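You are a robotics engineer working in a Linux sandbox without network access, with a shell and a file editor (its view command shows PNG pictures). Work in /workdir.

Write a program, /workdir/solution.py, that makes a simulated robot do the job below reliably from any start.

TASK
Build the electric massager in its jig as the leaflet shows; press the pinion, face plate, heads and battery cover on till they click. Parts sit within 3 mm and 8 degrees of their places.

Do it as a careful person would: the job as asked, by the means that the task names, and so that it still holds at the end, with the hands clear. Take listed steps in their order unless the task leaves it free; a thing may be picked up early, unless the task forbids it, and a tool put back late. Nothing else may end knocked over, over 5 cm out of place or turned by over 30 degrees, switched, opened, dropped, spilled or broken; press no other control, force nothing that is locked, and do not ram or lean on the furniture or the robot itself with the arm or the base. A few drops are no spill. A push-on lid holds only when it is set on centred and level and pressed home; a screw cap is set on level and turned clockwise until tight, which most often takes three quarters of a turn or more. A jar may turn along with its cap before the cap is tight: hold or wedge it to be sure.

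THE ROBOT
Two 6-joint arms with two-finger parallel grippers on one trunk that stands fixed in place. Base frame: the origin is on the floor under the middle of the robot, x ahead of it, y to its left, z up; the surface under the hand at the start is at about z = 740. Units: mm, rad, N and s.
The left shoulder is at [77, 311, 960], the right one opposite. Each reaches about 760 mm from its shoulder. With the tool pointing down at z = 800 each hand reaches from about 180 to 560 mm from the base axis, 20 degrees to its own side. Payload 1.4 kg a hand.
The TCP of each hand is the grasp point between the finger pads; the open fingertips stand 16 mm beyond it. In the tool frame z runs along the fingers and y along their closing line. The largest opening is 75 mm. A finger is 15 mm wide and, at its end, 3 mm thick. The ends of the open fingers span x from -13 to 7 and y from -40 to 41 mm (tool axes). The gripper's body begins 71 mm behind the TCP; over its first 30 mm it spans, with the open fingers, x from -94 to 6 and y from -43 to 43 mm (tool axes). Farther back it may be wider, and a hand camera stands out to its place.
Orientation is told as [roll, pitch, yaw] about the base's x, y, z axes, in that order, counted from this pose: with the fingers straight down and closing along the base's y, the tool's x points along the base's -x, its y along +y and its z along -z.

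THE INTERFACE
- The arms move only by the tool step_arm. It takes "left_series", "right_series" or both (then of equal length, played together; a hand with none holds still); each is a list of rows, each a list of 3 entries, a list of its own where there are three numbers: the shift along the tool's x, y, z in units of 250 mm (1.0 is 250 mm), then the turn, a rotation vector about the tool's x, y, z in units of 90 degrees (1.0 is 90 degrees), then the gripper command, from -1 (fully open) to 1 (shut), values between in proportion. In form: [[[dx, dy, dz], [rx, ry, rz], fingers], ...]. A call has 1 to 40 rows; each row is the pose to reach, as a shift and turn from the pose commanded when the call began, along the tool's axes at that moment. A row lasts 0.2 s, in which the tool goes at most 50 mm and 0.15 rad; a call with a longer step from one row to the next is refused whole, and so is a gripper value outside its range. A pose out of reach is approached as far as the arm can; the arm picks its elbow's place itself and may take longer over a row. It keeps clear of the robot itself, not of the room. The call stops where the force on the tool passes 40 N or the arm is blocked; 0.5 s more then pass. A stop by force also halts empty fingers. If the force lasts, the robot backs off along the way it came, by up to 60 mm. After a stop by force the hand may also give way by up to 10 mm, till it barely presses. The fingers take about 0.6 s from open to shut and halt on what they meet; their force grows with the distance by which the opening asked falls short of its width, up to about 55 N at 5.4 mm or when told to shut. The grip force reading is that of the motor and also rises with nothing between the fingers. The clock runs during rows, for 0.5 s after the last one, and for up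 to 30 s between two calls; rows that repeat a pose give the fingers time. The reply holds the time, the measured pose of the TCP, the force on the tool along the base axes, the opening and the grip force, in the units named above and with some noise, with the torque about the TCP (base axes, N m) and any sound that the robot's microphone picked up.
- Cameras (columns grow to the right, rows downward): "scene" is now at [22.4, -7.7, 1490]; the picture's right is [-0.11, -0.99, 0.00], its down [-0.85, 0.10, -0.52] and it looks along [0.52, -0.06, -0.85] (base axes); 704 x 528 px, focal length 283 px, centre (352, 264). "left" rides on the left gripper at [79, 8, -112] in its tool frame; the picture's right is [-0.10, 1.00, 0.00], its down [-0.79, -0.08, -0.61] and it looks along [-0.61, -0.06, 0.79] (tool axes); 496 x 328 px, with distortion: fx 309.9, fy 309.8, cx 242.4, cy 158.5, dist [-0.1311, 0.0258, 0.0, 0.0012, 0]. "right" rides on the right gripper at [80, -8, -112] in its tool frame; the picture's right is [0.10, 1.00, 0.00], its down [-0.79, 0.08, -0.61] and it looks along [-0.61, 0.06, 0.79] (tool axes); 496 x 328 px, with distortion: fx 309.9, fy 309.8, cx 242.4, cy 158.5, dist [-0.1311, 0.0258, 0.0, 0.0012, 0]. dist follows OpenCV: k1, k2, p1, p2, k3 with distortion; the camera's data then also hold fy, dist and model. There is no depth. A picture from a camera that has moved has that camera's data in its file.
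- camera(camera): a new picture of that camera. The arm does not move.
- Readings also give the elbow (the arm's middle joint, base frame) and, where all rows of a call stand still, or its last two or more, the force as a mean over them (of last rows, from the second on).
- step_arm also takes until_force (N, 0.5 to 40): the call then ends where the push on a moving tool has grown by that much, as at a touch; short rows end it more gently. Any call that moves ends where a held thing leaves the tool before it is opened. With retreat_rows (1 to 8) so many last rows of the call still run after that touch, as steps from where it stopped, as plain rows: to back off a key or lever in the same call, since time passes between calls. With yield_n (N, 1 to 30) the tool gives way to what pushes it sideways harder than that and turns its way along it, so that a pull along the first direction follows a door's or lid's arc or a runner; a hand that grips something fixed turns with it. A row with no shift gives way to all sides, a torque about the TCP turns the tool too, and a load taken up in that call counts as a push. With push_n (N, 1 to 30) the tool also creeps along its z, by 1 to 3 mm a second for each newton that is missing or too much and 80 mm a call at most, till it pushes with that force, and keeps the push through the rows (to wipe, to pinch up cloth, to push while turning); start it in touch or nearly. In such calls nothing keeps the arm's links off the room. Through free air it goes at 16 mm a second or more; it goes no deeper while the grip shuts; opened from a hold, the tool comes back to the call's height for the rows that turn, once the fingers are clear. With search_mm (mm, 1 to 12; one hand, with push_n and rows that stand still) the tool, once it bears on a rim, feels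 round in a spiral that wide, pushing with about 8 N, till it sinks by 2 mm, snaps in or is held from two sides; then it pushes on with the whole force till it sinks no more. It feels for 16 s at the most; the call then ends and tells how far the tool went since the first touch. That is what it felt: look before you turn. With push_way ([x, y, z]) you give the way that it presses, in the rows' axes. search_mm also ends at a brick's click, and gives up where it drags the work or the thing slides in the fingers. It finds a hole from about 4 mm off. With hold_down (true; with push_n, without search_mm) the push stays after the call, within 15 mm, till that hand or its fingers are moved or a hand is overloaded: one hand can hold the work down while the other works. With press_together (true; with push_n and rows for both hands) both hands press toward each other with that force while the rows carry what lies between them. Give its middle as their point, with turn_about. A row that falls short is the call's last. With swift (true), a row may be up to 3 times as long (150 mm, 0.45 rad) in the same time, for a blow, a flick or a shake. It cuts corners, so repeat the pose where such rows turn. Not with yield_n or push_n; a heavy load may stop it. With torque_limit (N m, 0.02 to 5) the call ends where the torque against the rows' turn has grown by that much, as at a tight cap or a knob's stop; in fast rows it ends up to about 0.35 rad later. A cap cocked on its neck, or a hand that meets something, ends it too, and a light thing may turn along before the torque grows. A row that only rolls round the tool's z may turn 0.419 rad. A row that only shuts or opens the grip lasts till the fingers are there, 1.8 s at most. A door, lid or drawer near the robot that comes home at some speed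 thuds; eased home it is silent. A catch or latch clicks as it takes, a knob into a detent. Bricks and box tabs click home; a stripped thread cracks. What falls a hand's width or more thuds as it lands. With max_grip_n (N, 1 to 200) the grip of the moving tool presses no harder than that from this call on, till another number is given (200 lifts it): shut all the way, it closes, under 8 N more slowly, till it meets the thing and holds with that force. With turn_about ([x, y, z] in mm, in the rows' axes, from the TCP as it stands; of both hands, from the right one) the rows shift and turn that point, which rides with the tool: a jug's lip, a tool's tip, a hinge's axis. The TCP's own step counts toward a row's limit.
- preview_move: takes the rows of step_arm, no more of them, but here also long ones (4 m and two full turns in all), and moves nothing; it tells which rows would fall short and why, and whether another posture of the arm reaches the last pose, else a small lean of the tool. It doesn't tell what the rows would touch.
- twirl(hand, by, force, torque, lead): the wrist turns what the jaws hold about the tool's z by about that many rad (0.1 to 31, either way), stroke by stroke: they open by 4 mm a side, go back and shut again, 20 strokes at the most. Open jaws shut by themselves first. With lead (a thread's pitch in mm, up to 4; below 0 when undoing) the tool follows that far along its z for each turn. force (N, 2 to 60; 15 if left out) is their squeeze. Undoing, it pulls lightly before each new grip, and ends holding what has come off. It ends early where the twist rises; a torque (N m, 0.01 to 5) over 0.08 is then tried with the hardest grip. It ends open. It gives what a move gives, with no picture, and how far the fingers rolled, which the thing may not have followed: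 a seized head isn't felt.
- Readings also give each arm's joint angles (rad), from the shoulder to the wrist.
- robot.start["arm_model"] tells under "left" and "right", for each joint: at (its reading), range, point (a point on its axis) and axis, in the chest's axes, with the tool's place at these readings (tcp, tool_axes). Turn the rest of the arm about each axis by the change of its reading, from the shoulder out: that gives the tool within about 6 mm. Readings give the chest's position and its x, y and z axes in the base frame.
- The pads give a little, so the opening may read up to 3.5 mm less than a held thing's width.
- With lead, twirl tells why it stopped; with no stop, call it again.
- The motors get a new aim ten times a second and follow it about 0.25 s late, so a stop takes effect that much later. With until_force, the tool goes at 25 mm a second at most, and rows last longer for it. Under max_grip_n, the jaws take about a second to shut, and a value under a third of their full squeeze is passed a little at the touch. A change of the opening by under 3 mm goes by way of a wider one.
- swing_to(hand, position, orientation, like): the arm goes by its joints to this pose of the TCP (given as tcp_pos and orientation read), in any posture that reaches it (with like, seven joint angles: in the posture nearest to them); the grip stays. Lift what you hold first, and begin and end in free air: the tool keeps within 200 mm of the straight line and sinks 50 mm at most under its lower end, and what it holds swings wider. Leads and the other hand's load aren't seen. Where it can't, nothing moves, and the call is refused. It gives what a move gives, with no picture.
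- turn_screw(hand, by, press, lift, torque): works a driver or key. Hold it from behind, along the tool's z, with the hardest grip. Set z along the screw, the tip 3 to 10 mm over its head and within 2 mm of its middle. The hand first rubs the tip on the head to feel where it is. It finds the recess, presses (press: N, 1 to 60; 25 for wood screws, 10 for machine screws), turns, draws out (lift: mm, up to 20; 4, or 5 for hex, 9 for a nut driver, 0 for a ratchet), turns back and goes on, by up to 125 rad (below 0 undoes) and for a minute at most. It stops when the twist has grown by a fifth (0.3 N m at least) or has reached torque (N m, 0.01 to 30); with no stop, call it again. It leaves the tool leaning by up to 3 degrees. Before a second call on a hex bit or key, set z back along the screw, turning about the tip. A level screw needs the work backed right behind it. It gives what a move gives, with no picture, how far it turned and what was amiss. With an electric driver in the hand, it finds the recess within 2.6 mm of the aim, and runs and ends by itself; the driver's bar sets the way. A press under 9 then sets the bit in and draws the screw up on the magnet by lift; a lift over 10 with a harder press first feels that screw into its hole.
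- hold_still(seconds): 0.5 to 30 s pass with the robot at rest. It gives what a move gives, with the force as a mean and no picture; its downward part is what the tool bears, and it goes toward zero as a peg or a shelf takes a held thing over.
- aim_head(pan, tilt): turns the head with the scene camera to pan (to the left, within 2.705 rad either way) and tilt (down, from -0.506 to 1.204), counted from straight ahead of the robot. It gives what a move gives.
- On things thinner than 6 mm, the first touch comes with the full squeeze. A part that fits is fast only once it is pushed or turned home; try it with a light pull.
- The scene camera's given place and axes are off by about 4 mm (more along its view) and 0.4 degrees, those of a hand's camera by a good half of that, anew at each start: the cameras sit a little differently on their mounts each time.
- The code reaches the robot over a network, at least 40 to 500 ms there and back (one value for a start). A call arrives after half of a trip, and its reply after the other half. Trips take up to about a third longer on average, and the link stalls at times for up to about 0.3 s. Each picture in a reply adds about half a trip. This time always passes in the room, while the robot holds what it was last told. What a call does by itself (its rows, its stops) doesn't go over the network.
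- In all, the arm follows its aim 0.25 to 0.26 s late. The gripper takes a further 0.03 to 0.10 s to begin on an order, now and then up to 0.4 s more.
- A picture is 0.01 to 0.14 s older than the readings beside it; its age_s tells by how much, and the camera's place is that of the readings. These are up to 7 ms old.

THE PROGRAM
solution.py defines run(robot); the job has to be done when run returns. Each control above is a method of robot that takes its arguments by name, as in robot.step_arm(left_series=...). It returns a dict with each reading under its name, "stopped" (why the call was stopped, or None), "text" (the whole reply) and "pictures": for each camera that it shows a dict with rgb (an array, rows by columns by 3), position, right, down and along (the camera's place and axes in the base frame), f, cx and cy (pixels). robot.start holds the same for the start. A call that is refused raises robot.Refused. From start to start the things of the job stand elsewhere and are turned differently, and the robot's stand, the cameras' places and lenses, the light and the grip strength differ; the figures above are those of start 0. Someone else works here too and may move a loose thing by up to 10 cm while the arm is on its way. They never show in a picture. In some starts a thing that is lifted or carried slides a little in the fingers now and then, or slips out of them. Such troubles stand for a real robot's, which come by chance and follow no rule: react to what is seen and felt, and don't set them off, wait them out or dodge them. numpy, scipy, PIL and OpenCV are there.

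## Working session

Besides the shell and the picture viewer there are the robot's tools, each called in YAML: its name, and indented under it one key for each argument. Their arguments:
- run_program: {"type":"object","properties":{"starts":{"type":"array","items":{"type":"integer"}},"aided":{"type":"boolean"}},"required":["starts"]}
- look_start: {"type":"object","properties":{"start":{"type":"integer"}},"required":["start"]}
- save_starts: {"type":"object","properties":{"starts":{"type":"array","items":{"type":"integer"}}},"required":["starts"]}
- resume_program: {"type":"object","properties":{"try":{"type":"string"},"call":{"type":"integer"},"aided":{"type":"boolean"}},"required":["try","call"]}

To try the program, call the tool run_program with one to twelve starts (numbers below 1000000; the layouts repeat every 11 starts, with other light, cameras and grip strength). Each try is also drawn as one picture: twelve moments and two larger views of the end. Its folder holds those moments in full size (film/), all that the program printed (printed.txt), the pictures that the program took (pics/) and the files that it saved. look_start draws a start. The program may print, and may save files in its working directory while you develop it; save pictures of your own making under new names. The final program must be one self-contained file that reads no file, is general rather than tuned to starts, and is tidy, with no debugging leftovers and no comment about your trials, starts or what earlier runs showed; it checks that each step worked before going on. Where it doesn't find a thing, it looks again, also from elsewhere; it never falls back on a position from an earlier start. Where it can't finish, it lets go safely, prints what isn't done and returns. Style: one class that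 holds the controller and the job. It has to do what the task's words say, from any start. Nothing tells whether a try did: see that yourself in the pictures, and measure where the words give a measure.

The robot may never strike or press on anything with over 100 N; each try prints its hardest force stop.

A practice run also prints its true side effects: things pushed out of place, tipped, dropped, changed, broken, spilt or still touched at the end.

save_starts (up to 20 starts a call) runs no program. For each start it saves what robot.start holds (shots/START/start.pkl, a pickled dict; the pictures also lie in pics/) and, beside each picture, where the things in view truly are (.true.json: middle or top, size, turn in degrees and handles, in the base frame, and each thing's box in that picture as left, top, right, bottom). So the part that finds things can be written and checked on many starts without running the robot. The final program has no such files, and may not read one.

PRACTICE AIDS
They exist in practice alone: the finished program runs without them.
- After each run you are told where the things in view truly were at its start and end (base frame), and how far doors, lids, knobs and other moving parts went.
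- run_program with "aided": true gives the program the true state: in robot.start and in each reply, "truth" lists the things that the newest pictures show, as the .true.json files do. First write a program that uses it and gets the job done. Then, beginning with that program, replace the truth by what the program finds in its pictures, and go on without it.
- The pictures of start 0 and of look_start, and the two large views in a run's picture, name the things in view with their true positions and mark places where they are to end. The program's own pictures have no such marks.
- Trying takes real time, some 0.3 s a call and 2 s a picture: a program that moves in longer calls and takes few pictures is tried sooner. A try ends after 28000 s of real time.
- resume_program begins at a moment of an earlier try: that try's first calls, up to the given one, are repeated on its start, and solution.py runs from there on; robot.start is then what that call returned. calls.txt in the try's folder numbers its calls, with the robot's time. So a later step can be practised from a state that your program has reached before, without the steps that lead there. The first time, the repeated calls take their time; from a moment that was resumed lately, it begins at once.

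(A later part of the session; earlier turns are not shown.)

```bash
cd /workdir && cat src/a_geometry.py src/b_shapes.py
```

```text
import contextlib
import functools
import itertools
from types import SimpleNamespace as Record

import cv2
import numpy as np
from scipy.linalg import block_diag
from scipy.spatial import ConvexHull
from scipy.spatial.distance import cdist
from scipy.spatial.transform import Rotation

# ---------------------------------------------------------------- poses (4x4, mm)

X, Y, Z = np.eye(3)


def turn(vector):
    return cv2.Rodrigues(np.asarray(vector, float))[0]


def rotvec(matrix):
    return Rotation.from_matrix(matrix[:3, :3]).as_rotvec()


def pose(position=(0, 0, 0), rotation=np.eye(3)):
    result = np.eye(4)
    result[:3, :3], result[:3, 3] = rotation, position
    return result


def upright(position, yaw=0.0):
    return pose(position, turn(Z * yaw))


def inverse(frame):
    return pose(-frame[:3, :3].T @ frame[:3, 3], frame[:3, :3].T)


def carry(frame, points):
    return np.asarray(points, float) @ frame[:3, :3].T + frame[:3, 3]


def nudged(frame, step):
    """The frame shifted by step[:3] and turned about its own origin by step[3:]."""
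    return pose(frame[:3, 3] + step[:3], turn(step[3:]) @ frame[:3, :3])


def difference(frame, other):
    """The step that takes other to frame."""
    return np.r_[frame[:3, 3] - other[:3, 3], rotvec(frame[:3, :3] @ other[:3, :3].T)]


def raised(frame, height):
    return pose(Z * height) @ frame


def yaw_of(frame):
    return np.arctan2(frame[1, 0] - frame[0, 1], frame[0, 0] + frame[1, 1])


def wrapped(angle, period=2 * np.pi):
    return (angle + period / 2) % period - period / 2


def turned_like(frame, other, symmetry):
    """The frame turned about its z as near to the other as the symmetry (0 for any turn) allows."""
    twist = yaw_of(other) - yaw_of(frame)
    return frame @ upright(0 * Z, twist - wrapped(twist, symmetry) if symmetry else twist)


def unit(vectors):
    return vectors / np.maximum(np.linalg.norm(vectors, axis=-1, keepdims=True), 1e-9)


# ---------------------------------------------------------------- solids


def cylinder(radius, low, high, x=0.0, y=0.0, bore=0.0):
    return Record(planes=np.array([[0, 0, 1, -high], [0, 0, -1, low]], float),
                  radius=radius, bore=bore, centre=np.array([x, y], float),
                  span=np.array([[x - radius, y - radius, low], [x + radius, y + radius, high]], float))


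def block(x0, x1, y0, y1, low, high):
    planes = [[1, 0, 0, -x1], [-1, 0, 0, x0], [0, 1, 0, -y1], [0, -1, 0, y0],
              [0, 0, 1, -high], [0, 0, -1, low]]
    return Record(planes=np.array(planes, float), radius=0.0, span=np.array([[x0, y0, low], [x1, y1, high]], float))


def hull(points):
    return Record(planes=np.unique(ConvexHull(points).equations.round(6), axis=0), radius=0.0,
                  span=np.array([np.min(points, 0), np.max(points, 0)]))


def bounds_of(solids):
    corners = np.vstack([solid.span for solid in solids])
    return block(*np.array([corners.min(0), corners.max(0)]).T.ravel())


def round_span(start, way, centre, radius):
    """Where the rays start + t * way enter and leave an endless upright cylinder."""
    offset, flat = start[:, :2] - centre, way[:, :2]
    a = (flat ** 2).sum(1) + 1e-12
    b = (offset * flat).sum(1)
    root = np.sqrt(np.maximum(b * b - a * ((offset ** 2).sum(1) - radius ** 2), 0))
    return (-b - root) / a, (-b + root) / a


def hidden(points, eye, solids, grow):
    """Which points the solids, grown by that much, hide from the eye."""
    way = eye - points
    result = np.zeros(len(points), bool)
    for solid in solids:
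        normals = solid.planes[:, :3].T
        rate = way @ normals + 1e-12
        cross = -(points @ normals + solid.planes[:, 3] - grow) / rate
        enter = np.where(rate < 0, cross, 0).max(1).clip(0)
        leave = np.where(rate > 0, cross, 1).min(1).clip(max=1)
        if solid.radius:
            first, last = round_span(points, way, solid.centre, solid.radius + grow)
            enter, leave = np.maximum(enter, first), np.minimum(leave, last)
            if solid.bore:
                first, last = round_span(points, way, solid.centre, solid.bore - grow)
                leave = np.where((first <= enter) & (last >= leave), enter, leave)
        result |= leave > enter + 1e-6
    return result


def clearance(points, solids):
    """About how far each point is from the nearest solid; below zero inside."""
    result = np.full(points.shape[:-1], np.inf)
    for solid in solids:
        gap = (points @ solid.planes[:, :3].T + solid.planes[:, 3]).max(-1)
        if solid.radius:
            out = np.linalg.norm(points[..., :2] - solid.centre, axis=-1)
            gap = np.maximum(gap, out - solid.radius)
            if solid.bore:
                gap = np.maximum(gap, solid.bore - out)
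        result = np.minimum(result, gap)
    return result


# ---------------------------------------------------------------- edges
# An edge sample is a row: point (3), direction along the edge (3), direction across it
# towards its outer side (3), and tone: 1 if the inner side is the brighter, -1 if it is
# the darker, 0 if either may be.


def samples(points, along, out, tone):
    points = np.asarray(points, float)
    return np.hstack([points, np.broadcast_to(along, points.shape),
                      np.broadcast_to(out, points.shape), np.full((len(points), 1), tone)])


def ring(radius, z, x=0.0, y=0.0, tone=0, spacing=2.0):
    count = max(12, int(2 * np.pi * radius / spacing) // 4 * 4)
    angle = (np.arange(count) + 0.5) * 2 * np.pi / count
    out = np.c_[np.cos(angle), np.sin(angle), 0 * angle]
    return samples(out * radius + [x, y, z], np.cross(Z, out), out, tone)


def line(start, end, out, tone=0, spacing=2.0):
    start, end = np.array(start, float), np.array(end, float)
    count = max(1, round(np.linalg.norm(end - start) / spacing))
    share = (np.arange(count)[:, None] + 0.5) / count
    return samples(start + share * (end - start), unit(end - start), out, tone)


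def rectangle(x0, x1, y0, y1, z, corner, tone=0, spacing=2.0):
    return np.vstack(
        [line((x, y0 + corner, z), (x, y1 - corner, z), out, tone, spacing) for x, out in ((x0, -X), (x1, X))]
        + [line((x0 + corner, y, z), (x1 - corner, y, z), out, tone, spacing) for y, out in ((y0, -Y), (y1, Y))])


def flanks(eye, radius, low, high, x=0.0, y=0.0, tone=0, spacing=1.5):
    """The two outlines of an upright cylinder as seen from the eye."""
    to_eye = np.array([eye[0] - x, eye[1] - y])
    spread = np.arccos(min(1.0, radius / max(np.linalg.norm(to_eye), 1e-6)))
    result = []
    for angle in np.arctan2(to_eye[1], to_eye[0]) + np.array([-spread, spread]):
        out = np.array([np.cos(angle), np.sin(angle), 0])
        foot = out * radius + [x, y, 0]
        result.append(line(foot + Z * low, foot + Z * high, out, tone, spacing))
    return np.vstack(result)


# ---------------------------------------------------------------- pictures


def make_view(picture):
    """A picture with its lens and its camera's frame (x right, y down, z along the view)."""
    axes = np.array([picture["right"], picture["down"], picture["along"]]).T
    rgb = np.asarray(picture["rgb"], np.float32)
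    return Record(rgb=rgb, smooth=cv2.GaussianBlur(rgb, (0, 0), 0.7), blockers=[],
                  frame=pose(picture["position"], Rotation.from_matrix(axes).as_matrix()),
                  focal=np.array([picture["f"], picture.get("fy", picture["f"])], float),
                  centre=np.array([picture["cx"], picture["cy"]], float) - 0.5,
                  lens=np.array(picture.get("dist", np.zeros(5)), float))


def project(view, points):
    """Pixels of points; those behind the camera or far out of its view land far outside."""
    local = (np.asarray(points, float) - view.frame[:3, 3]) @ view.frame[:3, :3]
    depth = np.maximum(local[..., 2], 1e-3)
    x, y = local[..., 0] / depth, local[..., 1] / depth
    k1, k2, p1, p2, k3 = view.lens
    r2 = np.minimum(x * x + y * y, 2.0)
    scale = 1 + r2 * (k1 + r2 * (k2 + r2 * k3))
    xy = np.clip(x * y, -2, 2)
    bent = np.stack([x * scale + 2 * p1 * xy + p2 * (r2 + 2 * np.minimum(x * x, 2)),
                     y * scale + 2 * p2 * xy + p1 * (r2 + 2 * np.minimum(y * y, 2))], -1)
    return np.clip(bent * view.focal + view.centre, -1e4, 1e4)


def in_picture(view, pixels, margin=0.0):
    size = np.array(view.rgb.shape[1::-1]) - 1
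    return ((pixels >= margin) & (pixels <= size - margin)).all(-1)


def colours_at(image, pixels):
    if not pixels.size:
        return np.zeros(pixels.shape[:-1] + image.shape[2:], np.float32)
    flat = pixels.reshape(-1, pixels.shape[-2], 2).astype(np.float32)
    found = cv2.remap(image, flat[..., 0], flat[..., 1], cv2.INTER_LINEAR, borderMode=cv2.BORDER_REPLICATE)
    return found.reshape(pixels.shape[:-1] + image.shape[2:])


def unblocked(view, points):
    """Which points are in the picture and behind none of the view's blockers."""
    free = in_picture(view, project(view, points), 3)
    for frame, solids, grow in view.blockers:
        back = inverse(frame)
        local, eye = carry(back, points), carry(back, view.frame[:3, 3])
        risk = free & hidden(local, eye, [bounds_of(solids)], grow)
        if risk.any():
            free[risk] = ~hidden(local[risk], eye, solids, grow)
    return free


def visible_edges(view, shape, frame):
    """A shape's edge samples and which of them the view shows."""
    eye = carry(inverse(frame), view.frame[:3, 3])
    edges = shape.edges(eye)
    seen = ~hidden(edges[:, :3], eye, shape.solids, -0.35)
    seen[seen] = unblocked(view, carry(frame, edges[seen, :3]))
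    return edges, seen


def shown_share(view, shape, frame):
    """How much of the side that a shape turns to the camera the view shows."""
    edges, seen = visible_edges(view, shape, frame)
    return seen.sum() / (~hidden(edges[:, :3], carry(inverse(frame), view.frame[:3, 3]), shape.solids, -0.35)).sum()


def edges_in_picture(view, edges, frame):
    """Pixel, direction along and outward direction of each edge sample."""
    points = carry(frame, edges[:, :3])
    pixels = project(view, points)
    along = unit(project(view, points + 0.1 * edges[:, 3:6] @ frame[:3, :3].T) - pixels)
    out = project(view, points + 0.1 * edges[:, 6:9] @ frame[:3, :3].T) - pixels
    across = along[:, ::-1] * [1, -1]
    return pixels, along, across * np.where((across * out).sum(1) < 0, -1, 1)[:, None]


STRIDE = 0.5


def edge_profiles(view, pixels, along, across, tone, reach):
    """How sharply the colour changes across each sample, every STRIDE px within the reach."""
    steps = np.arange(-round(reach / STRIDE) - 1, round(reach / STRIDE) + 2) * STRIDE
    track = pixels[:, None] + steps[None, :, None] * across[:, None]
    colour = sum(colours_at(view.smooth, track + side * along[:, None]) for side in (-1, 0, 1)) / 3
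    slope = (colour[:, :-2] - colour[:, 2:]) / (2 * STRIDE)
    strength = np.sqrt((slope ** 2).mean(-1))
    return strength * np.where(slope.mean(-1) * tone[:, None] < 0, 0.15, 1.0)


def nearest_edges(profiles, spread):
    """For each profile the offset (px) of its best edge, near ones preferred, and its weight."""
    middle = (profiles.shape[1] - 1) // 2
    inner = profiles[:, 1:-1]
    peak = (inner >= profiles[:, :-2]) & (inner > profiles[:, 2:])
    offsets = (np.arange(1, profiles.shape[1] - 1) - middle) * STRIDE
    merit = peak * np.sqrt(inner) * np.exp(-0.5 * (offsets / spread) ** 2)
    best = merit.argmax(1)
    rows = np.arange(len(best))
    before, top, after = (profiles[rows, best + k] for k in range(3))
    shift = 0.5 * (before - after) / np.minimum(before - 2 * top + after, -1e-6)
    weight = (merit[rows, best] > 0) * top ** 2 / (top ** 2 + 36.0)
    return offsets[best] + np.clip(shift, -1, 1) * STRIDE, weight


def edge_rates(view, edges, frame, across):
    """How far each sample moves across its edge (px) for a step of the frame."""
    points = carry(frame, edges[:, :3])
    pixels = project(view, points)
    push = np.stack([((project(view, points + 0.01 * axis) - pixels) * across).sum(1) for axis in np.eye(3)], 1) * 100
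    return np.hstack([push, np.cross(points - frame[:3, 3], push)])


def fit(shape, views, frame, prior, trust, spreads=(2.5, 1.8, 1.2, 0.9, 0.7, 0.7)):
    """Moves the frame till the shape's edges lie on those of the views.

    With no shape, each view has its own. trust is the information matrix of the prior frame.
    Gives the frame, the share of the edges that were found, their number and their information.
    """
    shown = []
    for view in views:
        edges, seen = visible_edges(view, shape or view.shape, frame)
        if seen.sum() >= 4:
            shown.append((view, edges[seen]))
    if not shown:
        return Record(frame=frame, match=0.0, count=0, information=np.zeros((6, 6)))
    for spread in spreads:
        rates, offsets, weights = [], [], []
        for view, edges in shown:
            pixels, along, across = edges_in_picture(view, edges, frame)
            offset, weight = nearest_edges(edge_profiles(view, pixels, along, across, edges[:, 9], 2 * spread + 1), spread)
            rates.append(edge_rates(view, edges, frame, across))
            offsets.append(offset)
            weights.append(weight)
        rates, offsets, weights = np.vstack(rates), np.concatenate(offsets), np.concatenate(weights)
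        step, pull = np.zeros(6), trust @ difference(prior, frame)
        for _ in range(4):
            agree = weights / (1 + ((offsets - rates @ step) / (0.7 * spread)) ** 2) ** 2
            information = rates.T @ (rates * agree[:, None])
            step = np.linalg.solve(information + trust, rates.T @ (agree * offsets) + pull)
        frame = nudged(frame, step)
    left = offsets - rates @ step
    return Record(frame=frame, match=float(np.mean(weights * np.exp(-0.5 * (left / 0.7) ** 2))),
                  count=len(left), information=information)


def best_shifts(view, shape, frame, reach, count):
    """The frames, shifted across the view by up to reach px, at which the edges match best."""
    edges, seen = visible_edges(view, shape, frame)
    if seen.sum() < 4:
        return []
    edges = edges[seen][::max(1, seen.sum() // 250)]
    pixels, along, across = edges_in_picture(view, edges, frame)
    steps = np.arange(-round(reach), round(reach) + 1.0)
    shifts = np.stack(np.meshgrid(steps, steps), -1)
    track = pixels[:, None] + shifts.reshape(1, -1, 2)
    slope = colours_at(view.smooth, track - 0.7 * across[:, None]) - colours_at(view.smooth, track + 0.7 * across[:, None])
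    strength = (slope ** 2).mean(-1) * np.where(slope.mean(-1) * edges[:, 9:] < 0, 0.02, 1.0)
    score = np.sqrt(strength / (strength + 300.0)).mean(0).reshape(shifts.shape[:2]).astype(np.float32)
    peaks = score >= cv2.dilate(score, np.ones((3, 3)))
    order = np.argsort(-score[peaks])[:count]
    depth = (carry(frame, edges[:, :3].mean(0)) - view.frame[:3, 3]) @ view.frame[:3, 2]
    return [(float(value), pose(view.frame[:3, :2] @ (shift / view.focal * depth)) @ frame)
< truncated lines 352-413 >
...st(itertools.product((-1, 1), repeat=2))
PINS = [(-18.0 * a, -18.0 * b) for a, b in SIGNS]


def upright_corners(eye, x, y, low, high, radius):
    return np.vstack([rounded_edge(eye, (a * (x - radius), b * (y - radius), low),
                                   (a * (x - radius), b * (y - radius), high), radius, (a * X, b * Y))
                      for a, b in SIGNS])


def wheel_shape(count, root, tip, hub, top, bore):
    """A toothed disc with an upright hub."""
    upper, lower = teeth(count, root, tip, 4.8), teeth(count, root, tip, 0)
    mean_upper, mean_lower = (ring((root + tip) / 2, z, spacing=1.5) for z in (4.8, 0))
    crown = ring(hub - 0.45, top, spacing=1.3)
    hole = ring(bore, top, tone=-1) if bore else np.zeros((0, 10))

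    def edges(eye):
        above, below = (upper, lower) if np.linalg.norm(eye) < 270 else (mean_upper, mean_lower)
        return np.vstack([above[np.abs(facing(above, eye) + 0.15) > 0.2], below[facing(below, eye) > 0.35],
                          flanks(eye, tip - 0.3, 0.3, 4.6, spacing=1.0), crown[facing(crown, eye) < 0],
                          flanks(eye, hub, 5.8, top - 1.2, spacing=1.2), hole])

    return shape(edges, [cylinder(root, 0, 4.8), cylinder(5.95, 0, top - 0.3)], 2 * np.pi / count)


def motor_shape():
    fixed = np.vstack([ring(11.5, 29.45), ring(11.95, 4.3), ring(11.7, 0.2),
                       ring(4, 30.25, spacing=1.2), ring(1.7, 39.1)])
    return shape(lambda eye: np.vstack([fixed, flanks(eye, 11.95, 2, 28), flanks(eye, 2, 32, 39, spacing=1.0)]),
                 [cylinder(11.95, 0, 29.35), cylinder(2, 0, 39)])


def head_shape():
    nubs = [(8.55 * np.cos(angle), 8.55 * np.sin(angle)) for angle in np.arange(7) * 2 * np.pi / 7]
    fixed = np.vstack([ring(13, 0.3, spacing=1.2), ring(13, 9.7)] + [ring(1.4, 23.7, x, y, 1)[::2] for x, y in nubs])

    def edges(eye):
        cones = [line(foot[:3], tip[:3], foot[6:9], spacing=2.8) for x, y in nubs
                 for foot, tip in zip(flanks(eye, 3.3, 9.7, 10.7, x, y), flanks(eye, 1.4, 22.7, 23.7, x, y))]
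        return np.vstack([fixed, flanks(eye, 13, 1, 9, spacing=1.0)] + cones)

    solids = [cylinder(radius, 9.7, top, x, y) for x, y in nubs + [(0, 0)] for radius, top in ((1.5, 23.5), (2.4, 16.5))]
    return shape(edges, [cylinder(13, 0, 9.7)] + solids, 2 * np.pi / 7)


def plate_shape():
    fixed = np.vstack([ring(47, 7.8, tone=1), ring(47, 4.4), ring(7.05, 19), ring(7.9, 7.8)]
                      + [ring(6.63, 7.8, x, y, spacing=1.5) for x, y in PINS])
    return shape(lambda eye: np.vstack([fixed, flanks(eye, 7.9, 8.5, 18)]),
                 [cylinder(47, 4.4, 7.8), cylinder(44, 0, 4.4), cylinder(7.9, 0, 18.7)], np.pi / 2)


def battery_shape():
    label = rectangle(-5.7, 5.7, -14.2, 14.2, 18.15, 0.5, 1)

    def edges(eye):
        level = [rounded_edge(eye, middle - length, middle + length, 1.6, (a * out, b * Z))
                 for a, b in SIGNS for out, width, length in ((X, 7.4, 18 * Y), (Y, 19.3, 6 * X))
                 for middle in [a * width * out + (8.9 + 7.3 * b) * Z]]
        return np.vstack([label, upright_corners(eye, 9, 20.9, 2, 16, 3.2)] + level)

    return shape(edges, [block(-8.5, 8.5, -19, 19, 0.5, 17.4), block(-7, 7, -20.4, 20.4, 0.5, 17.4)], np.pi)


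def switch_shape():
    fixed = np.vstack([rectangle(-7.6, 7.6, -20.45, 20.45, 11.55, 2), rectangle(-7.35, 7.35, -20.5, 20.5, 0.2, 2),
                       ring(3, 17.75), rectangle(-4.6, 4.6, -4.6, 4.6, 14.8, 0.8, 1, 1.5)]
                      + [rectangle(-3.6, 3.6, y - 3.4, y + 3.4, 12.2, 0.5, -1, 1.5) for y in (-13.1, 13.1)])
    return shape(lambda eye: np.vstack([fixed, flanks(eye, 3, 15, 17.2, spacing=1), upright_corners(eye, 8, 21, 1, 9, 2.2)]),
                 [block(-7.6, 7.6, -20.45, 20.45, 0, 11.55), block(-4.6, 4.6, -4.6, 4.6, 0, 14.8), cylinder(3, 0, 17.75)], np.pi)


def cover_shape():
    fixed = np.vstack([rectangle(-27.15, 27.15, -27.7, 27.7, 0, 4.8), rectangle(-26.85, 26.85, -27.7, 27.7, 20.8, 4.8),
                       ring(6.3, 22.1, spacing=1.2)])
    return shape(lambda eye: np.vstack([fixed, upright_corners(eye, 27, 27.8, 1, 19, 4.8)]),
                 [block(-26.85, 26.85, -24.5, 24.5, 0, 20.8), block(-23.7, 23.7, -27.7, 27.7, 0, 20.8)], np.pi)


def jig_shapes():
    """The jig's base, the housing that lies loose in it, and the two as one. Their frame is on
    the table under the cup, with the battery bay towards -y."""
    posts = [(30.7, 43.9), (-30.7, 43.9), (48.6, -22.6), (-48.6, -22.6)]
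    base = np.vstack([rectangle(-62, 62, -124, 68, 7.6, 10, 0, 3)] + [ring(6, 38.9, x, y) for x, y in posts]
                     + [ring(4.3, 9.4, x, y, -1) for x in (-50.1, 50.1) for y in (56.15, -112.2)])
    housing = np.vstack(
        [ring(47, 60, tone=1), ring(44.45, 60, tone=-1), ring(12.5, 37, tone=-1),
         rectangle(-25, 25, -101.2, -53.1, 42.9, 2.5, 1), rectangle(-21.65, 21.65, -75.75, -56.45, 42.9, 1.5, -1),
         rectangle(-21.65, 21.65, -97.8, -80.5, 42.9, 1.5, -1)]
        + [ring(6, 47.2, x, y, 1) for x, y in PINS] + [ring(1.4, 63.2, x, y) for x, y in PINS])

    def base_edges(eye):
        return np.vstack([base] + [flanks(eye, 6, 14, 36, x, y, 0, 2) for x, y in posts])

    def housing_edges(eye):
        return np.vstack([housing, flanks(eye, 47, 38, 58)] + [flanks(eye, 2, 50, 61, x, y) for x, y in PINS])

    solids = ([cylinder(47, 15, 60, bore=44.45), cylinder(47, 15, 37), cylinder(40, 7.6, 15),
               block(-27, 27, -104, -40, 22, 38), block(-25, 25, -101.2, -53.1, 30, 42.9),
               block(-40, 40, -100, -72, 7.6, 22), block(-62, 62, -124, 68, 0, 7.6)]
              + [cylinder(6, 7.6, 38.9, x, y) for x, y in posts] + [cylinder(5, 22, 31, x, -86) for x in (-33.8, 33.8)]
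              + [cylinder(radius, 30, top, x, y) for x, y in PINS for radius, top in ((6, 47.2), (2, 63))])
    return (shape(base_edges, solids), shape(housing_edges, solids),
            shape(lambda eye: np.vstack([base_edges(eye), housing_edges(eye)]), solids))


def with_plate(form):
    """The housing's shape once the face plate covers its cup."""
    plate = np.vstack([ring(47, 63.4, tone=1), ring(47, 60), ring(7.05, 74.6), ring(7.9, 63.4)])
    return shape(lambda eye: np.vstack([form.edges(eye), plate, flanks(eye, 7.9, 64, 73.5)]),
                 form.solids + [cylinder(47, 59, 63.4), cylinder(7.9, 59, 74.3)])


BASE, HOUSING, JIG = jig_shapes()


def mark(height, radii, red, blue, bright=30, share=0.5, rim=0.0):
    """What gives a part away from above: a level ring between the radii, at least this share of
    which has a colour (log ratios of red and blue to green, least brightness), and a round rim."""
    return Record(height=height, radii=radii, red=red, blue=blue, bright=bright, share=share, rim=rim)


def grip(width, low, yaw=None, ahead=(1.0,)):
    """A way to hold a part: its width there, the fingertips' height over its foot, the hand's
    yaw (modulo half a turn; None if any), and how far past its middle the fingertips may be."""
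    return Record(width=width, low=low, yaw=yaw, ahead=ahead)


def part(name, form, looks, grips, seats, entry, inside, clear=None, press_at=None, symmetry=0.0, bulk=None):
    """seats: its places in the jig's frame. entry: how high over a seat it meets what it goes on.
    inside: the height under which it is surely on its way in. clear: the height over which it may
    move sideways. press_at: where a fingertip can press it, if it has to click. symmetry: the turn
    after which it fits again. bulk: solids for the hand to keep clear of."""
    return Record(name=name, shape=form, mark=looks, grips=grips, seats=seats, entry=entry, inside=inside,
                  clear=clear or entry, press_at=press_at, symmetry=symmetry, bulk=bulk or form.solids,
                  height=bounds_of(form.solids).span[1, 2],
                  radius=max(solid.radius or np.hypot(*solid.span[1, :2]) for solid in form.solids))


CUP_MARK = mark(48, (0, 45), (0.04, 0.6), (0.1, 0.9), 50)
MOTOR = part("motor", motor_shape(), mark(29.5, (5.5, 10), (-0.12, 0.25), (-0.35, 0.15), rim=11.5),
             [grip(24, 23)], [upright((0, 0, 16.3))], 20.7, 15)
PINION = part("pinion", wheel_shape(12, 8.8, 9.95, 6, 11.95, 2.05), mark(6, (0, 8), (0.18, 0.7), (-2.5, -0.55), rim=9.4),
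              [grip(12, 7.3, ahead=(3.7,))], [upright((0, 0, 47.2))], 8.5, 6, press_at=(0, 0, 12))
GEAR = part("gear", wheel_shape(22, 16.15, 17.5, 6, 25.75, 0), mark(4.8, (0, 15), (-0.08, 0.22), (-0.35, 0.05), 90, rim=16.8),
            [grip(12, 13)], [upright((x, y, 47.2)) for x, y in PINS], 16, 11.5)
PLATE = part("face plate", plate_shape(), mark(7.8, (0, 44), (-0.1, 0.18), (-0.2, 0.15), 105, rim=47),
             [grip(16, 9)], [upright((0, 0, 55.6))], 13.2, 10, press_at=(0, 0, 19), symmetry=np.pi / 2)
HEAD = part("head", head_shape(), mark(11, (0, 11), (0.35, 1.1), (0.0, 0.45)),
            [grip(26, 2.5, ahead=(3.0,))], [upright((x, y, 65.5)) for x, y in PINS], 7.7, 5.2, press_at=(0, 0, 23),
            bulk=[cylinder(13, 0, 10), cylinder(11.5, 0, 24)])
SWITCH = part("switch", switch_shape(), mark(17, (0, 2.5), (0.35, 2.5), (-0.6, 0.15), share=0.35),
              [grip(16, 6.5, 0.5 * np.pi), grip(42, 6.5, 0.0)], [upright((0, -89.15, 38), np.pi / 2)], 5, 2.5, symmetry=np.pi)
BATTERY = part("battery", battery_shape(), mark(14, (0, 21), (-2.5, -0.25), (0.08, 1.2), share=0.1),
               [grip(18, 11, 0.5 * np.pi), grip(42, 11, 0.0)], [upright((0, -66.1, 38), np.pi / 2)], 5, 2.5, symmetry=np.pi)
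COVER = part("battery cover", cover_shape(), mark(20.8, (8, 27), (0.06, 0.42), (0.03, 0.55), 80),
             [grip(54, 14, 0.5 * np.pi, (1.0, -12.0, -20.0)), grip(56, 14, 0.0, (1.0, -12.0, -20.0))],
             [upright((0, -77.15, 38), np.pi / 2)], 5, 3, clear=22, press_at=(0, 14, 20.8), symmetry=np.pi)
LEAFLET_ORDER = [MOTOR, PINION, GEAR, PLATE, HEAD, SWITCH, BATTERY, COVER]
PLAINEST_FIRST = [COVER, PLATE, HEAD, BATTERY, GEAR, SWITCH, PINION, MOTOR]


# ---------------------------------------------------------------- the hand (tool frame)

FINGER_APEX = np.array([7.0, 0, 15.3])
FINGER_TIP = np.array([1.5, 0, 15.6])
# Cuts through a finger: z, the x of its near and far side, and how thick it is at each.
FINGER_CUTS = np.array([[16, 7, -4.3, 1.8, 1.8], [1.3, 6.3, -18, 4.8, 3], [-12, 5.7, -30, 7.6, 4],
                        [-50, 6, -64, 23.2, 15], [-71, 6, -84, 28, 28]])
HAND_BODY = [(-94, 6, -45, 45, -101, -71), (-80, -8, -36, 36, -200, -101), (6, 80, -22, 22, -150, -125)]


def finger_cut(z, gap, side, cuts=FINGER_CUTS):
    """The four corners of a finger's cut at z."""
    near, far, thick_near, thick_far = (np.interp(-z, -cuts[:, 0], column) for column in cuts.T[1:])
    return np.array([(x, side * (gap / 2 + out), z) for x, out in ((near, 0), (near, thick_near), (far, thick_far), (far, 0))])


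def hand_solids(gap):
    fingers = [hull(np.vstack([finger_cut(z, gap, side) for z in span]))
               for side in (-1, 1) for span in ((16, 1.3, -12), (-12, -50, -71))]
    return fingers + [block(*box) for box in HAND_BODY] + [block(-60, 8, -75, 75, -80, -60)]


@functools.cache
def finger_points(gap):
    """Points on the fingers' convex hulls, close together near the tips."""
    points = []
    for side, z in itertools.product((-1, 1), np.r_[16:-14:-2.5, -16:-72:-6]):
        corners = finger_cut(z, gap, side, FINGER_CUTS[[0, 3, 4]] + [0, 0, 0, 0.7, 0.7])
        for a, b in zip(corners, np.roll(corners, 1, 0)):
            count = int(np.linalg.norm(b - a) / (3 if z > -15 else 9)) + 1
            points.append(a + np.arange(count)[:, None] / count * (b - a))
    return np.vstack(points)


def body_points(mount):
    """Points on the hand's body and on its camera."""
    boxes = [np.array(list(itertools.product(*(np.linspace(box[k], box[k + 1], 3) for k in (0, 2, 4))))) for box in HAND_BODY]
    camera = itertools.product((-21, 0, 21), (-21, 0, 21), (-23, 1))
    return np.vstack(boxes + [carry(mount, list(camera))])


def finger_shape(gap):
    """The fingers' outlines as their own camera sees them."""
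    outer = [(6.94, 1.49, 15), (5.58, 7.57, -11.96), (5.9, 23.19, -50)]
    inner = [(-4.24, 0, 15.93), (-17.95, 0.06, 1.33), (-45, 1.85, -29)]
    lines = []
    for side in (-1, 1):
        for corners, way in ((outer, side), (inner, -side)):
            corners = [(x, side * (gap / 2 + out), z) for x, out, z in corners]
            lines += [line(a, b, way * Y, -1, 3) for a, b in zip(corners, corners[1:])]
    fixed = np.vstack(lines)
    return shape(lambda eye: fixed, [])


def fit_fingers(views, mount):
    """Where a camera on this mount sees the fingers, against where they should be."""
    own = [Record(**{**vars(view), "frame": mount, "blockers": [], "shape": finger_shape(view.gap)}) for view in views]
    start = pose(np.median([best_shifts(view, view.shape, np.eye(4), 13, 1)[0][1][:3, 3] for view in own], 0))
    return fit(None, own, start, np.eye(4), trust_of(1, 1, 1, 0.05, 0.05, 0.05), (4, 3, 2, 2, 1.5, 1, 1, 0.8)).frame


def leaning(yaw, lean):
    """The tool's axes when it leans from straight down towards the heading yaw."""
    return turn(Z * yaw) @ turn(Y * (np.pi - lean))


def touching(point, axes):
    """The frame of a tool with these axes whose shut fingertips touch the point."""
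    return pose(point - axes @ FINGER_APEX, axes)


def grasp_frame(hold, yaw, lean, ahead):
    """The tool's frame in the frame of a part that it holds."""
    axes = leaning(yaw, lean)
    position = ahead * np.array([np.cos(yaw), np.sin(yaw), 0]) - axes @ FINGER_TIP
    position[2] = hold.low - (axes @ FINGER_APEX)[2]
    return pose(position, axes)


def squared_up(in_tool, hold):
    """A part's frame in the tool once the pads have closed on it, and so centred and turned it."""
    across = in_tool[1, :3] * [1, 1, 0]
    if hold.yaw is not None:
        across = np.round(across)
    rotation = turn(np.cross(in_tool[:3, :3] @ unit(across), Y)) @ in_tool[:3, :3]
    middle = Z * (hold.low + 3)
    return pose(carry(in_tool, middle) * [1, 0, 1] - rotation @ middle, rotation)


def held_trust(tool, part, slack):
    """The information matrix of a held part's frame. It can slide only along the pads."""
    axes = block_diag(tool[:3, :3], tool[:3, :3])
    spread = axes @ np.linalg.inv(trust_of(1.2 * slack, 0.5, 1.2 * slack, 0.6, 0.9 * slack, 0.6)) @ axes.T
    spread[5, 5] += 0.0 if part.symmetry == np.pi else 0.01
    return np.linalg.inv(spread)


def depth_correction(height_errors, sight_line):
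    """The shift of a held part that makes up for the errors in its height, as they were felt on
    landing. The camera is least sure of its distance, so they are put down mostly to that."""
    if not height_errors:
        return np.zeros(3)
    error = np.median(height_errors)
    along = np.clip(error * sight_line[2] / (sight_line[2] ** 2 + 0.12), -4, 4)
    return along * sight_line * [1, 1, 0] + error * Z
```

```bash
cd /workdir && cat src/c_arm.py
```

```text
# ---------------------------------------------------------------- the arms
# An arm's six angles: heading, upper arm's slope from upright, elbow's bend, wrist's bend,
# wrist's side swing, and the roll about the tool's z.

ARM_AXES = (Z, Y, Y, Y, X, Z)
TOOL_AT_REST = np.diag([-1.0, 1.0, -1.0])
STIFFNESS = np.array([80, 80, 80, 12, 12, 12]) * 1000.0


def tool_reading(reply, side):
    return pose(reply[side + "_tcp_pos"], Rotation.from_euler("xyz", reply[side + "_orientation"]).as_matrix() @ TOOL_AT_REST)


def make_arm(start, side):
    """An arm's dimensions and limits, from the robot's own model of it."""
    model, used = start["arm_model"][side], [0, 1, 3, 4, 5, 6]
    chest = pose(start["chest position"], np.array(start["chest axes"]).T)
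    points, axes = np.array(model["point"])[used] + chest[:3, 3], np.array(model["axis"])[used]
    tool = pose(model["tcp"] + chest[:3, 3], Rotation.from_matrix(np.array(model["tool_axes"]).T).as_matrix())
    wrist = points[5] + axes[5] * ((points[4] - points[5]) @ axes[5])
    lengths = np.linalg.norm([points[2] - points[1], points[3] - points[2], wrist - points[3]], axis=1)
    arm = Record(side=side, base=np.r_[points[0, :2], points[1, 2]], lengths=lengths,
                 shoulder=np.linalg.norm(points[1, :2] - points[0, :2]), wrist=carry(inverse(tool), wrist))
    angles = angles_for(arm, tool)
    sense = np.sign([axis @ joint[:3, :3] @ own for axis, joint, own in zip(axes, arm_chain(arm, angles), ARM_AXES)])
    travel = np.array(model["range"])[used] - np.array(model["at"])[used, None]
    arm.limits = np.sort(angles[:, None] + sense[:, None] * travel, axis=1)
    arm.limits[2, 0] = max(arm.limits[2, 0], 0.02)
    return arm


def arm_chain(arm, angles):
    """The frames of the six joints, and last that of the tool."""
    frame, frames = np.eye(4), []
    for offset, axis, angle in zip([arm.base, X * arm.shoulder, *np.outer(arm.lengths, Z), 0 * Z], ARM_AXES, angles):
        frame = frame @ pose(offset, turn(axis * angle))
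        frames.append(frame)
    return frames + [frame @ pose(-arm.wrist)]


def angles_for(arm, tools):
    """The angles for one tool frame or many. Out of reach, the elbow's bend is below zero."""
    axes = tools[..., :3, :3]
    wrist = tools[..., :3, 3] + axes @ arm.wrist - arm.base
    heading = np.arctan2(wrist[..., 1], wrist[..., 0])
    cos, sin = np.cos(heading)[..., None], np.sin(heading)[..., None]
    outward, sideways = cos * axes[..., 0, :] + sin * axes[..., 1, :], cos * axes[..., 1, :] - sin * axes[..., 0, :]
    slope = np.arctan2(outward[..., 2], axes[..., 2, 2]) % (2 * np.pi)
    upper, fore, hand = arm.lengths
    out = np.hypot(wrist[..., 0], wrist[..., 1]) - arm.shoulder - hand * np.sin(slope)
    up = wrist[..., 2] - hand * np.cos(slope)
    stretch = (out ** 2 + up ** 2 - upper ** 2 - fore ** 2) / (2 * upper * fore)
    elbow = np.arccos(np.clip(stretch, -1, 1)) - np.maximum(stretch - 1, 0)
    shoulder = np.arctan2(out, up) - np.arctan2(fore * np.sin(elbow), upper + fore * np.cos(elbow))
    return np.stack([heading, shoulder, elbow, slope - shoulder - elbow, -np.arcsin(np.clip(sideways[..., 2], -1, 1)),
                     np.arctan2(sideways[..., 0], sideways[..., 1])], -1)


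# An arm's 21 errors: its joints' zeros, the sag of its three bends, and a step of its base
# and of its tool.


def sag_levers(angles, arm):
    """How far out the wrist is from each of the three bends, in units of 500 mm."""
    reach = arm.lengths * np.sin(np.cumsum(angles[..., 1:4], -1))
    return np.cumsum(reach[..., ::-1], -1)[..., ::-1] / 500


def true_angles(arm, angles):
    result = angles + arm.errors[:6]
    result[..., 1:4] += arm.errors[6:9] * sag_levers(angles, arm)
    return result


def base_error(arm):
    return nudged(pose(arm.base), arm.errors[9:15]) @ pose(-arm.base)


def true_tool(arm, angles):
    """Where the tool truly is when the motors read these angles."""
    return base_error(arm) @ arm_chain(arm, true_angles(arm, angles))[-1] @ nudged(np.eye(4), arm.errors[15:])


def angles_to_read(arm, tools):
    """What the motors read when the tool is truly at these frames."""
    angles = angles_for(arm, inverse(base_error(arm)) @ tools @ inverse(nudged(np.eye(4), arm.errors[15:])))
    return angles - (true_angles(arm, angles - arm.errors[:6]) - (angles - arm.errors[:6]))


def turn_rates(point, origin, axes):
    """The steps of a frame at the point for turns about the axes (rows) through the origin."""
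    return np.vstack([np.cross(axes, point - origin).T, np.transpose(axes)])


def joint_rates(chain, point):
    return np.hstack([turn_rates(point, joint[:3, 3], [joint[:3, :3] @ axis]) for joint, axis in zip(chain, ARM_AXES)])


def error_rates(arm, angles, point):
    """The steps of a frame at the point, which rides with the tool, for each of the arm's errors."""
    chain = [base_error(arm) @ frame for frame in arm_chain(arm, true_angles(arm, angles))]
    joints, tool = joint_rates(chain, point), chain[-1]
    return np.hstack([joints, joints[:, 1:4] * sag_levers(angles, arm), np.eye(6, 3), turn_rates(point, arm.base + arm.errors[9:12], np.eye(3)),
                      np.eye(6, 3) @ tool[:3, :3], turn_rates(point, tool[:3, 3], tool[:3, :3].T)])


def error_trust(arm):
    """The information matrix of an arm's errors before it has seen anything. The readings are
    off by degrees but only by millimetres, so the base's step must offset the joints' zeros."""
    spread = np.r_[np.radians([0.8, 1.0, 1.2, 3.5, 2.0, 3.0, 0.7, 0.7, 0.7]), 6, 6, 6,
                   np.radians([0.25] * 3), 1, 1, 1, np.radians([0.3] * 3)]
    chain = arm_chain(arm, angles_for(arm, pose(arm.base + [330, 0, -100], leaning(0, 0))))
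    mix = np.eye(21)
    mix[9:12, :6] = joint_rates(chain, chain[-1][:3, 3])[:3]
    return mix.T @ np.diag(spread ** -2.0) @ mix


def strain(arm, angles, point):
    """How far past these angles the motors must aim for each newton that a point of the tool bears down."""
    chain = arm_chain(arm, angles)
    return -joint_rates(chain, carry(chain[-1], point))[2] / STIFFNESS


def ease_of(arm, tools):
    """How well these tool frames suit the arm: up to 1, and below 0 if its joints are at their
    ends or its camera comes near the robot's body."""
    angles = angles_to_read(arm, tools)
    both = np.stack([angles, true_angles(arm, angles)])
    room = np.minimum(both - arm.limits[:, 0], arm.limits[:, 1] - both).min(0)
    room[..., 2] = both[..., 2].min(0) - 0.12
    camera = (tools @ arm.mount)[..., :3, 3]
    from_body = np.minimum(np.linalg.norm((camera - arm.base)[..., :2], axis=-1) - 115,
                           np.maximum(camera[..., 0] - 200, camera[..., 2] - 945))
    return np.minimum(((room - 0.1) / [0.2, 0.2, 0.55, 0.25, 0.6, 0.2]).min(-1), from_body / 25).clip(max=1)
```

```bash
cd /workdir && cat src/d_finding.py && sed -n 345,372p src/a_geometry.py && sed -n 1,50p src/b_shapes.py
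```

```text
# ---------------------------------------------------------------- finding things on the table

TABLE = 740.0
CELL = 1.5


def likeness(colours, looks):
    """How well the colours suit the mark, from 0 to 1."""
    logs = np.log(colours + 8)
    result = np.clip((colours.max(-1) - looks.bright) / 20 + 0.5, 0, 1)
    for channel, (low, high) in ((0, looks.red), (2, looks.blue)):
        tint = logs[..., channel] - logs[..., 1]
        result = result * np.clip(np.minimum(tint - low, high - tint) / 0.08 + 0.5, 0, 1)
    return result


def table_grid(low, high, cell):
    return np.stack(np.meshgrid(np.arange(low[0], high[0], cell), np.arange(low[1], high[1], cell), [TABLE]), -1)[:, :, 0]


def rim_score(colours, radius):
    """How much of a circle of this radius (cells) round each cell is an edge."""
    slopes = [cv2.Scharr(colours, -1, *order) / 32 for order in ((1, 0), (0, 1))]
    score = np.zeros(colours.shape[:2], np.float32)
    for angle in np.arange(10) * np.pi / 10:
        cos, sin = float(np.cos(angle)), float(np.sin(angle))
        across, along = (cv2.transform(cv2.multiply(slope, slope), np.full((1, 3), 1 / 3))
                         for slope in (cos * slopes[0] + sin * slopes[1], cos * slopes[1] - sin * slopes[0]))
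        edge = np.sqrt(across / (across + 4 * along + 60))
        for way in (-radius, radius):
            score += cv2.warpAffine(edge, np.array([[1, 0, way * cos], [0, 1, way * sin]]), edge.shape[::-1]) / 20
    return score


def marked_spots(view, looks, grid):
    """The points of a grid on the table at which the view shows the mark, the clearest first."""
    cell = grid[0, 1, 0] - grid[0, 0, 0]
    pixels = project(view, grid + Z * looks.height)
    colours = colours_at(view.smooth, pixels)
    steps = np.arange(-(looks.radii[1] // cell), looks.radii[1] // cell + 1) * cell
    out = np.hypot(steps, steps[:, None])
    kernel = np.float32((out >= looks.radii[0]) & (out <= looks.radii[1]))
    shown = in_picture(view, pixels, 2)
    score = cv2.filter2D(np.float32(likeness(colours, looks) * shown), -1, kernel / kernel.sum())
    good = shown & (score > looks.share)
    if looks.rim and good.any():
        score = np.minimum(score, 0.75) / 0.75 * rim_score(colours, looks.rim / cell)
        good &= score > 0.45
    score = cv2.GaussianBlur(score, (0, 0), 0.7 if looks.rim else 0.2 * looks.radii[1] / cell + 0.3)
    good &= score >= cv2.dilate(score, np.ones((2 * int(max(8, 0.7 * looks.radii[1]) / cell) + 1,) * 2))
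    return grid[good][np.argsort(-score[good])]


def ring_colours(view, frame, radii, height):
    """The colours of level rings round a frame's axis, as far as the view shows them."""
    points = carry(frame, np.vstack([ring(radius, height)[:, :3] for radius in radii]))
    return colours_at(view.smooth, project(view, points))[unblocked(view, points)]


def shows_mark(view, part, frame):
    """Whether a part at this frame has its colours. The grey motor is told by its brass collar."""
    looks = part.mark
    colours = ring_colours(view, frame, np.linspace(*looks.radii, 5)[1:], looks.height)
    if len(colours) < 8:
        return True
    collar = ring_colours(view, frame, [3.2], 30)
    if part is MOTOR and len(collar) > 5:
        warmth = [np.median(np.log((rgb[:, 0] + 8) / (rgb[:, 2] + 8))) for rgb in (collar, colours)]
        return warmth[0] > warmth[1] + 0.13
    return likeness(colours, looks).mean() > 0.6 * looks.share


def onto_table(view, frame, height):
    """The frame stood on the table, so that the view shows its point of this height at the same place."""
    eye, point = view.frame[:3, 3], carry(frame, Z * height)
    place = eye + (point - eye) * (TABLE + height - eye[2]) / (point[2] - eye[2])
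    return upright(place - Z * height, yaw_of(frame))


def jig_in_scene(view):
    """The jig's frame as a picture of the head's camera shows it, or None."""
    best = Record(match=0.3, frame=None)
    for spot in marked_spots(view, CUP_MARK, table_grid((200, -700), (850, 700), 3.0))[:3]:
        found = locate(JIG, view, pose(spot), 9, trust_of(8, 8, 4, 0.5, 0.5, 5), np.arange(36) * np.pi / 18)
        best = max(best, found, key=lambda found: found.match)
    return None if best.frame is None else onto_table(view, best.frame, 35)


def leaflet_in_scene(view, jig):
    """The standing leaflet as a list of one frame with solids; empty if the picture shows none."""
    grid = table_grid(jig[:2, 3] - [0, 600], jig[:2, 3] + 600, 3.0)
    paper = mark(0, None, (-0.1, 0.25), (-0.35, 0.15), 0.7 * np.percentile(view.smooth.max(-1), 99))
    white = likeness(colours_at(view.smooth, project(view, grid)), paper) > 0.5
    white = cv2.morphologyEx(np.uint8(white), cv2.MORPH_CLOSE, np.ones((5, 5)))
    _, labels, stats, _ = cv2.connectedComponentsWithStats(white)
    for label in 1 + np.flatnonzero(stats[1:, cv2.CC_STAT_AREA] > 5000):
        card = labels == label
        front = grid[card.any(1), :][np.arange(card.any(1).sum()), card.argmax(1)[card.any(1)]]
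        lines = [(start, turn(Z * yaw) @ X) for start in front[::8] for yaw in np.radians(np.arange(-30, 31, 1.5))]
        start, back = max(lines, key=lambda line: (np.abs((front - line[0]) @ line[1]) < 5).sum())
        frame = upright(start, np.arctan2(back[1], back[0]))
        local = carry(inverse(frame), front)
        ends = np.percentile(local[np.abs(local[:, 0]) < 7, 1], [0, 100])
        if 250 < ends[1] - ends[0] < 550 and 100 < (start - jig[:3, 3]) @ back < 450:
            corners = [(x, y, z) for x, z in ((-4, 0), (60, 290), (180, 290), (180, 0)) for y in ends + [-8, 8]]
            return [(frame, [hull(np.array(corners))])]
    return []
    slope = colours_at(view.smooth, track - 0.7 * across[:, None]) - colours_at(view.smooth, track + 0.7 * across[:, None])
    strength = (slope ** 2).mean(-1) * np.where(slope.mean(-1) * edges[:, 9:] < 0, 0.02, 1.0)
    score = np.sqrt(strength / (strength + 300.0)).mean(0).reshape(shifts.shape[:2]).astype(np.float32)
    peaks = score >= cv2.dilate(score, np.ones((3, 3)))
    order = np.argsort(-score[peaks])[:count]
    depth = (carry(frame, edges[:, :3].mean(0)) - view.frame[:3, 3]) @ view.frame[:3, 2]
    return [(float(value), pose(view.frame[:3, :2] @ (shift / view.focal * depth)) @ frame)
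            for value, shift in zip(score[peaks][order], shifts[peaks][order])]


def trust_of(*deviations):
    """An information matrix from three deviations in mm and three in degrees."""
    return np.diag(1 / (np.array(deviations, float) * np.repeat([1, np.pi / 180], 3)) ** 2)


def locate(shape, view, frame, reach, trust, yaws=(0.0,), slack=1.0):
    """The best fit of a shape within reach px of where the frame puts it, at any of these turns."""
    starts = [start for yaw in yaws for start in best_shifts(view, shape, frame @ upright(0 * Z, yaw), reach, 3)]
    starts.sort(key=lambda start: -start[0])
    best = Record(frame=frame, match=0.0, count=0)
    for score, start in starts[:4]:
        if score > 0.85 * starts[0][0] or best.match < 0.4:
            if slack > 1:
                start = fit(shape, [view], start, start, trust, (5, 4, 3, 3, 2.5, 2)).frame
            best = max(best, fit(shape, [view], start, start, trust), key=lambda found: found.match)
    return best


# ---------------------------------------------------------------- the parts
# A part's frame is at the middle of its foot, z up. A shape has edges(eye), solids, and the
# period: the turn about z after which it looks the same (0 if any turn will do).


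def shape(edges, solids, period=0.0):
    return Record(edges=edges, solids=solids, period=period)


def tooth_turns(form):
    """The turns at which a toothed shape has to be tried."""
    return np.arange(4) * form.period / 4 if 0 < form.period < 1 else (0.0,)


def facing(edges, eye):
    """How squarely each sample of a level outline faces the eye, from -1 to 1."""
    return (unit(edges[:, :2]) * unit(eye[:2] - edges[:, :2])).sum(1)


def teeth(count, root, tip, z, tone=0):
    half = np.pi / count
    corners = [np.array([r * np.cos(angle), r * np.sin(angle), z])
               for k in range(count + 1)
               for r, angle in zip((root, tip, tip, root), (2 * k + np.array([-0.65, -0.22, 0.22, 0.65])) * half)]
    return np.vstack([line(a, b, np.cross(unit(b - a), Z), tone, 9) for a, b in zip(corners[:4 * count], corners[1:])])


def rounded_edge(eye, start, end, radius, faces):
    """The outline that a rounded edge between two faces (their normals) shows to the eye."""
    start, end = np.array(start, float), np.array(end, float)
    along = unit(end - start)
    to_eye = (eye - start) - along * ((eye - start) @ along)
    share = radius / np.linalg.norm(to_eye)
    for side in (-1, 1):
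        out = unit(to_eye) * share + side * np.sqrt(1 - share ** 2) * np.cross(along, unit(to_eye))
        if all(out @ face >= 0 for face in faces):
            return line(start + out * radius, end + out * radius, out)
    return np.zeros((0, 10))


SIGNS = list(itertools.product((-1, 1), repeat=2))
PINS = [(-18.0 * a, -18.0 * b) for a, b in SIGNS]


def upright_corners(eye, x, y, low, high, radius):
    return np.vstack([rounded_edge(eye, (a * (x - radius), b * (y - radius), low),
                                   (a * (x - radius), b * (y - radius), high), radius, (a * X, b * Y))
                      for a, b in SIGNS])
```

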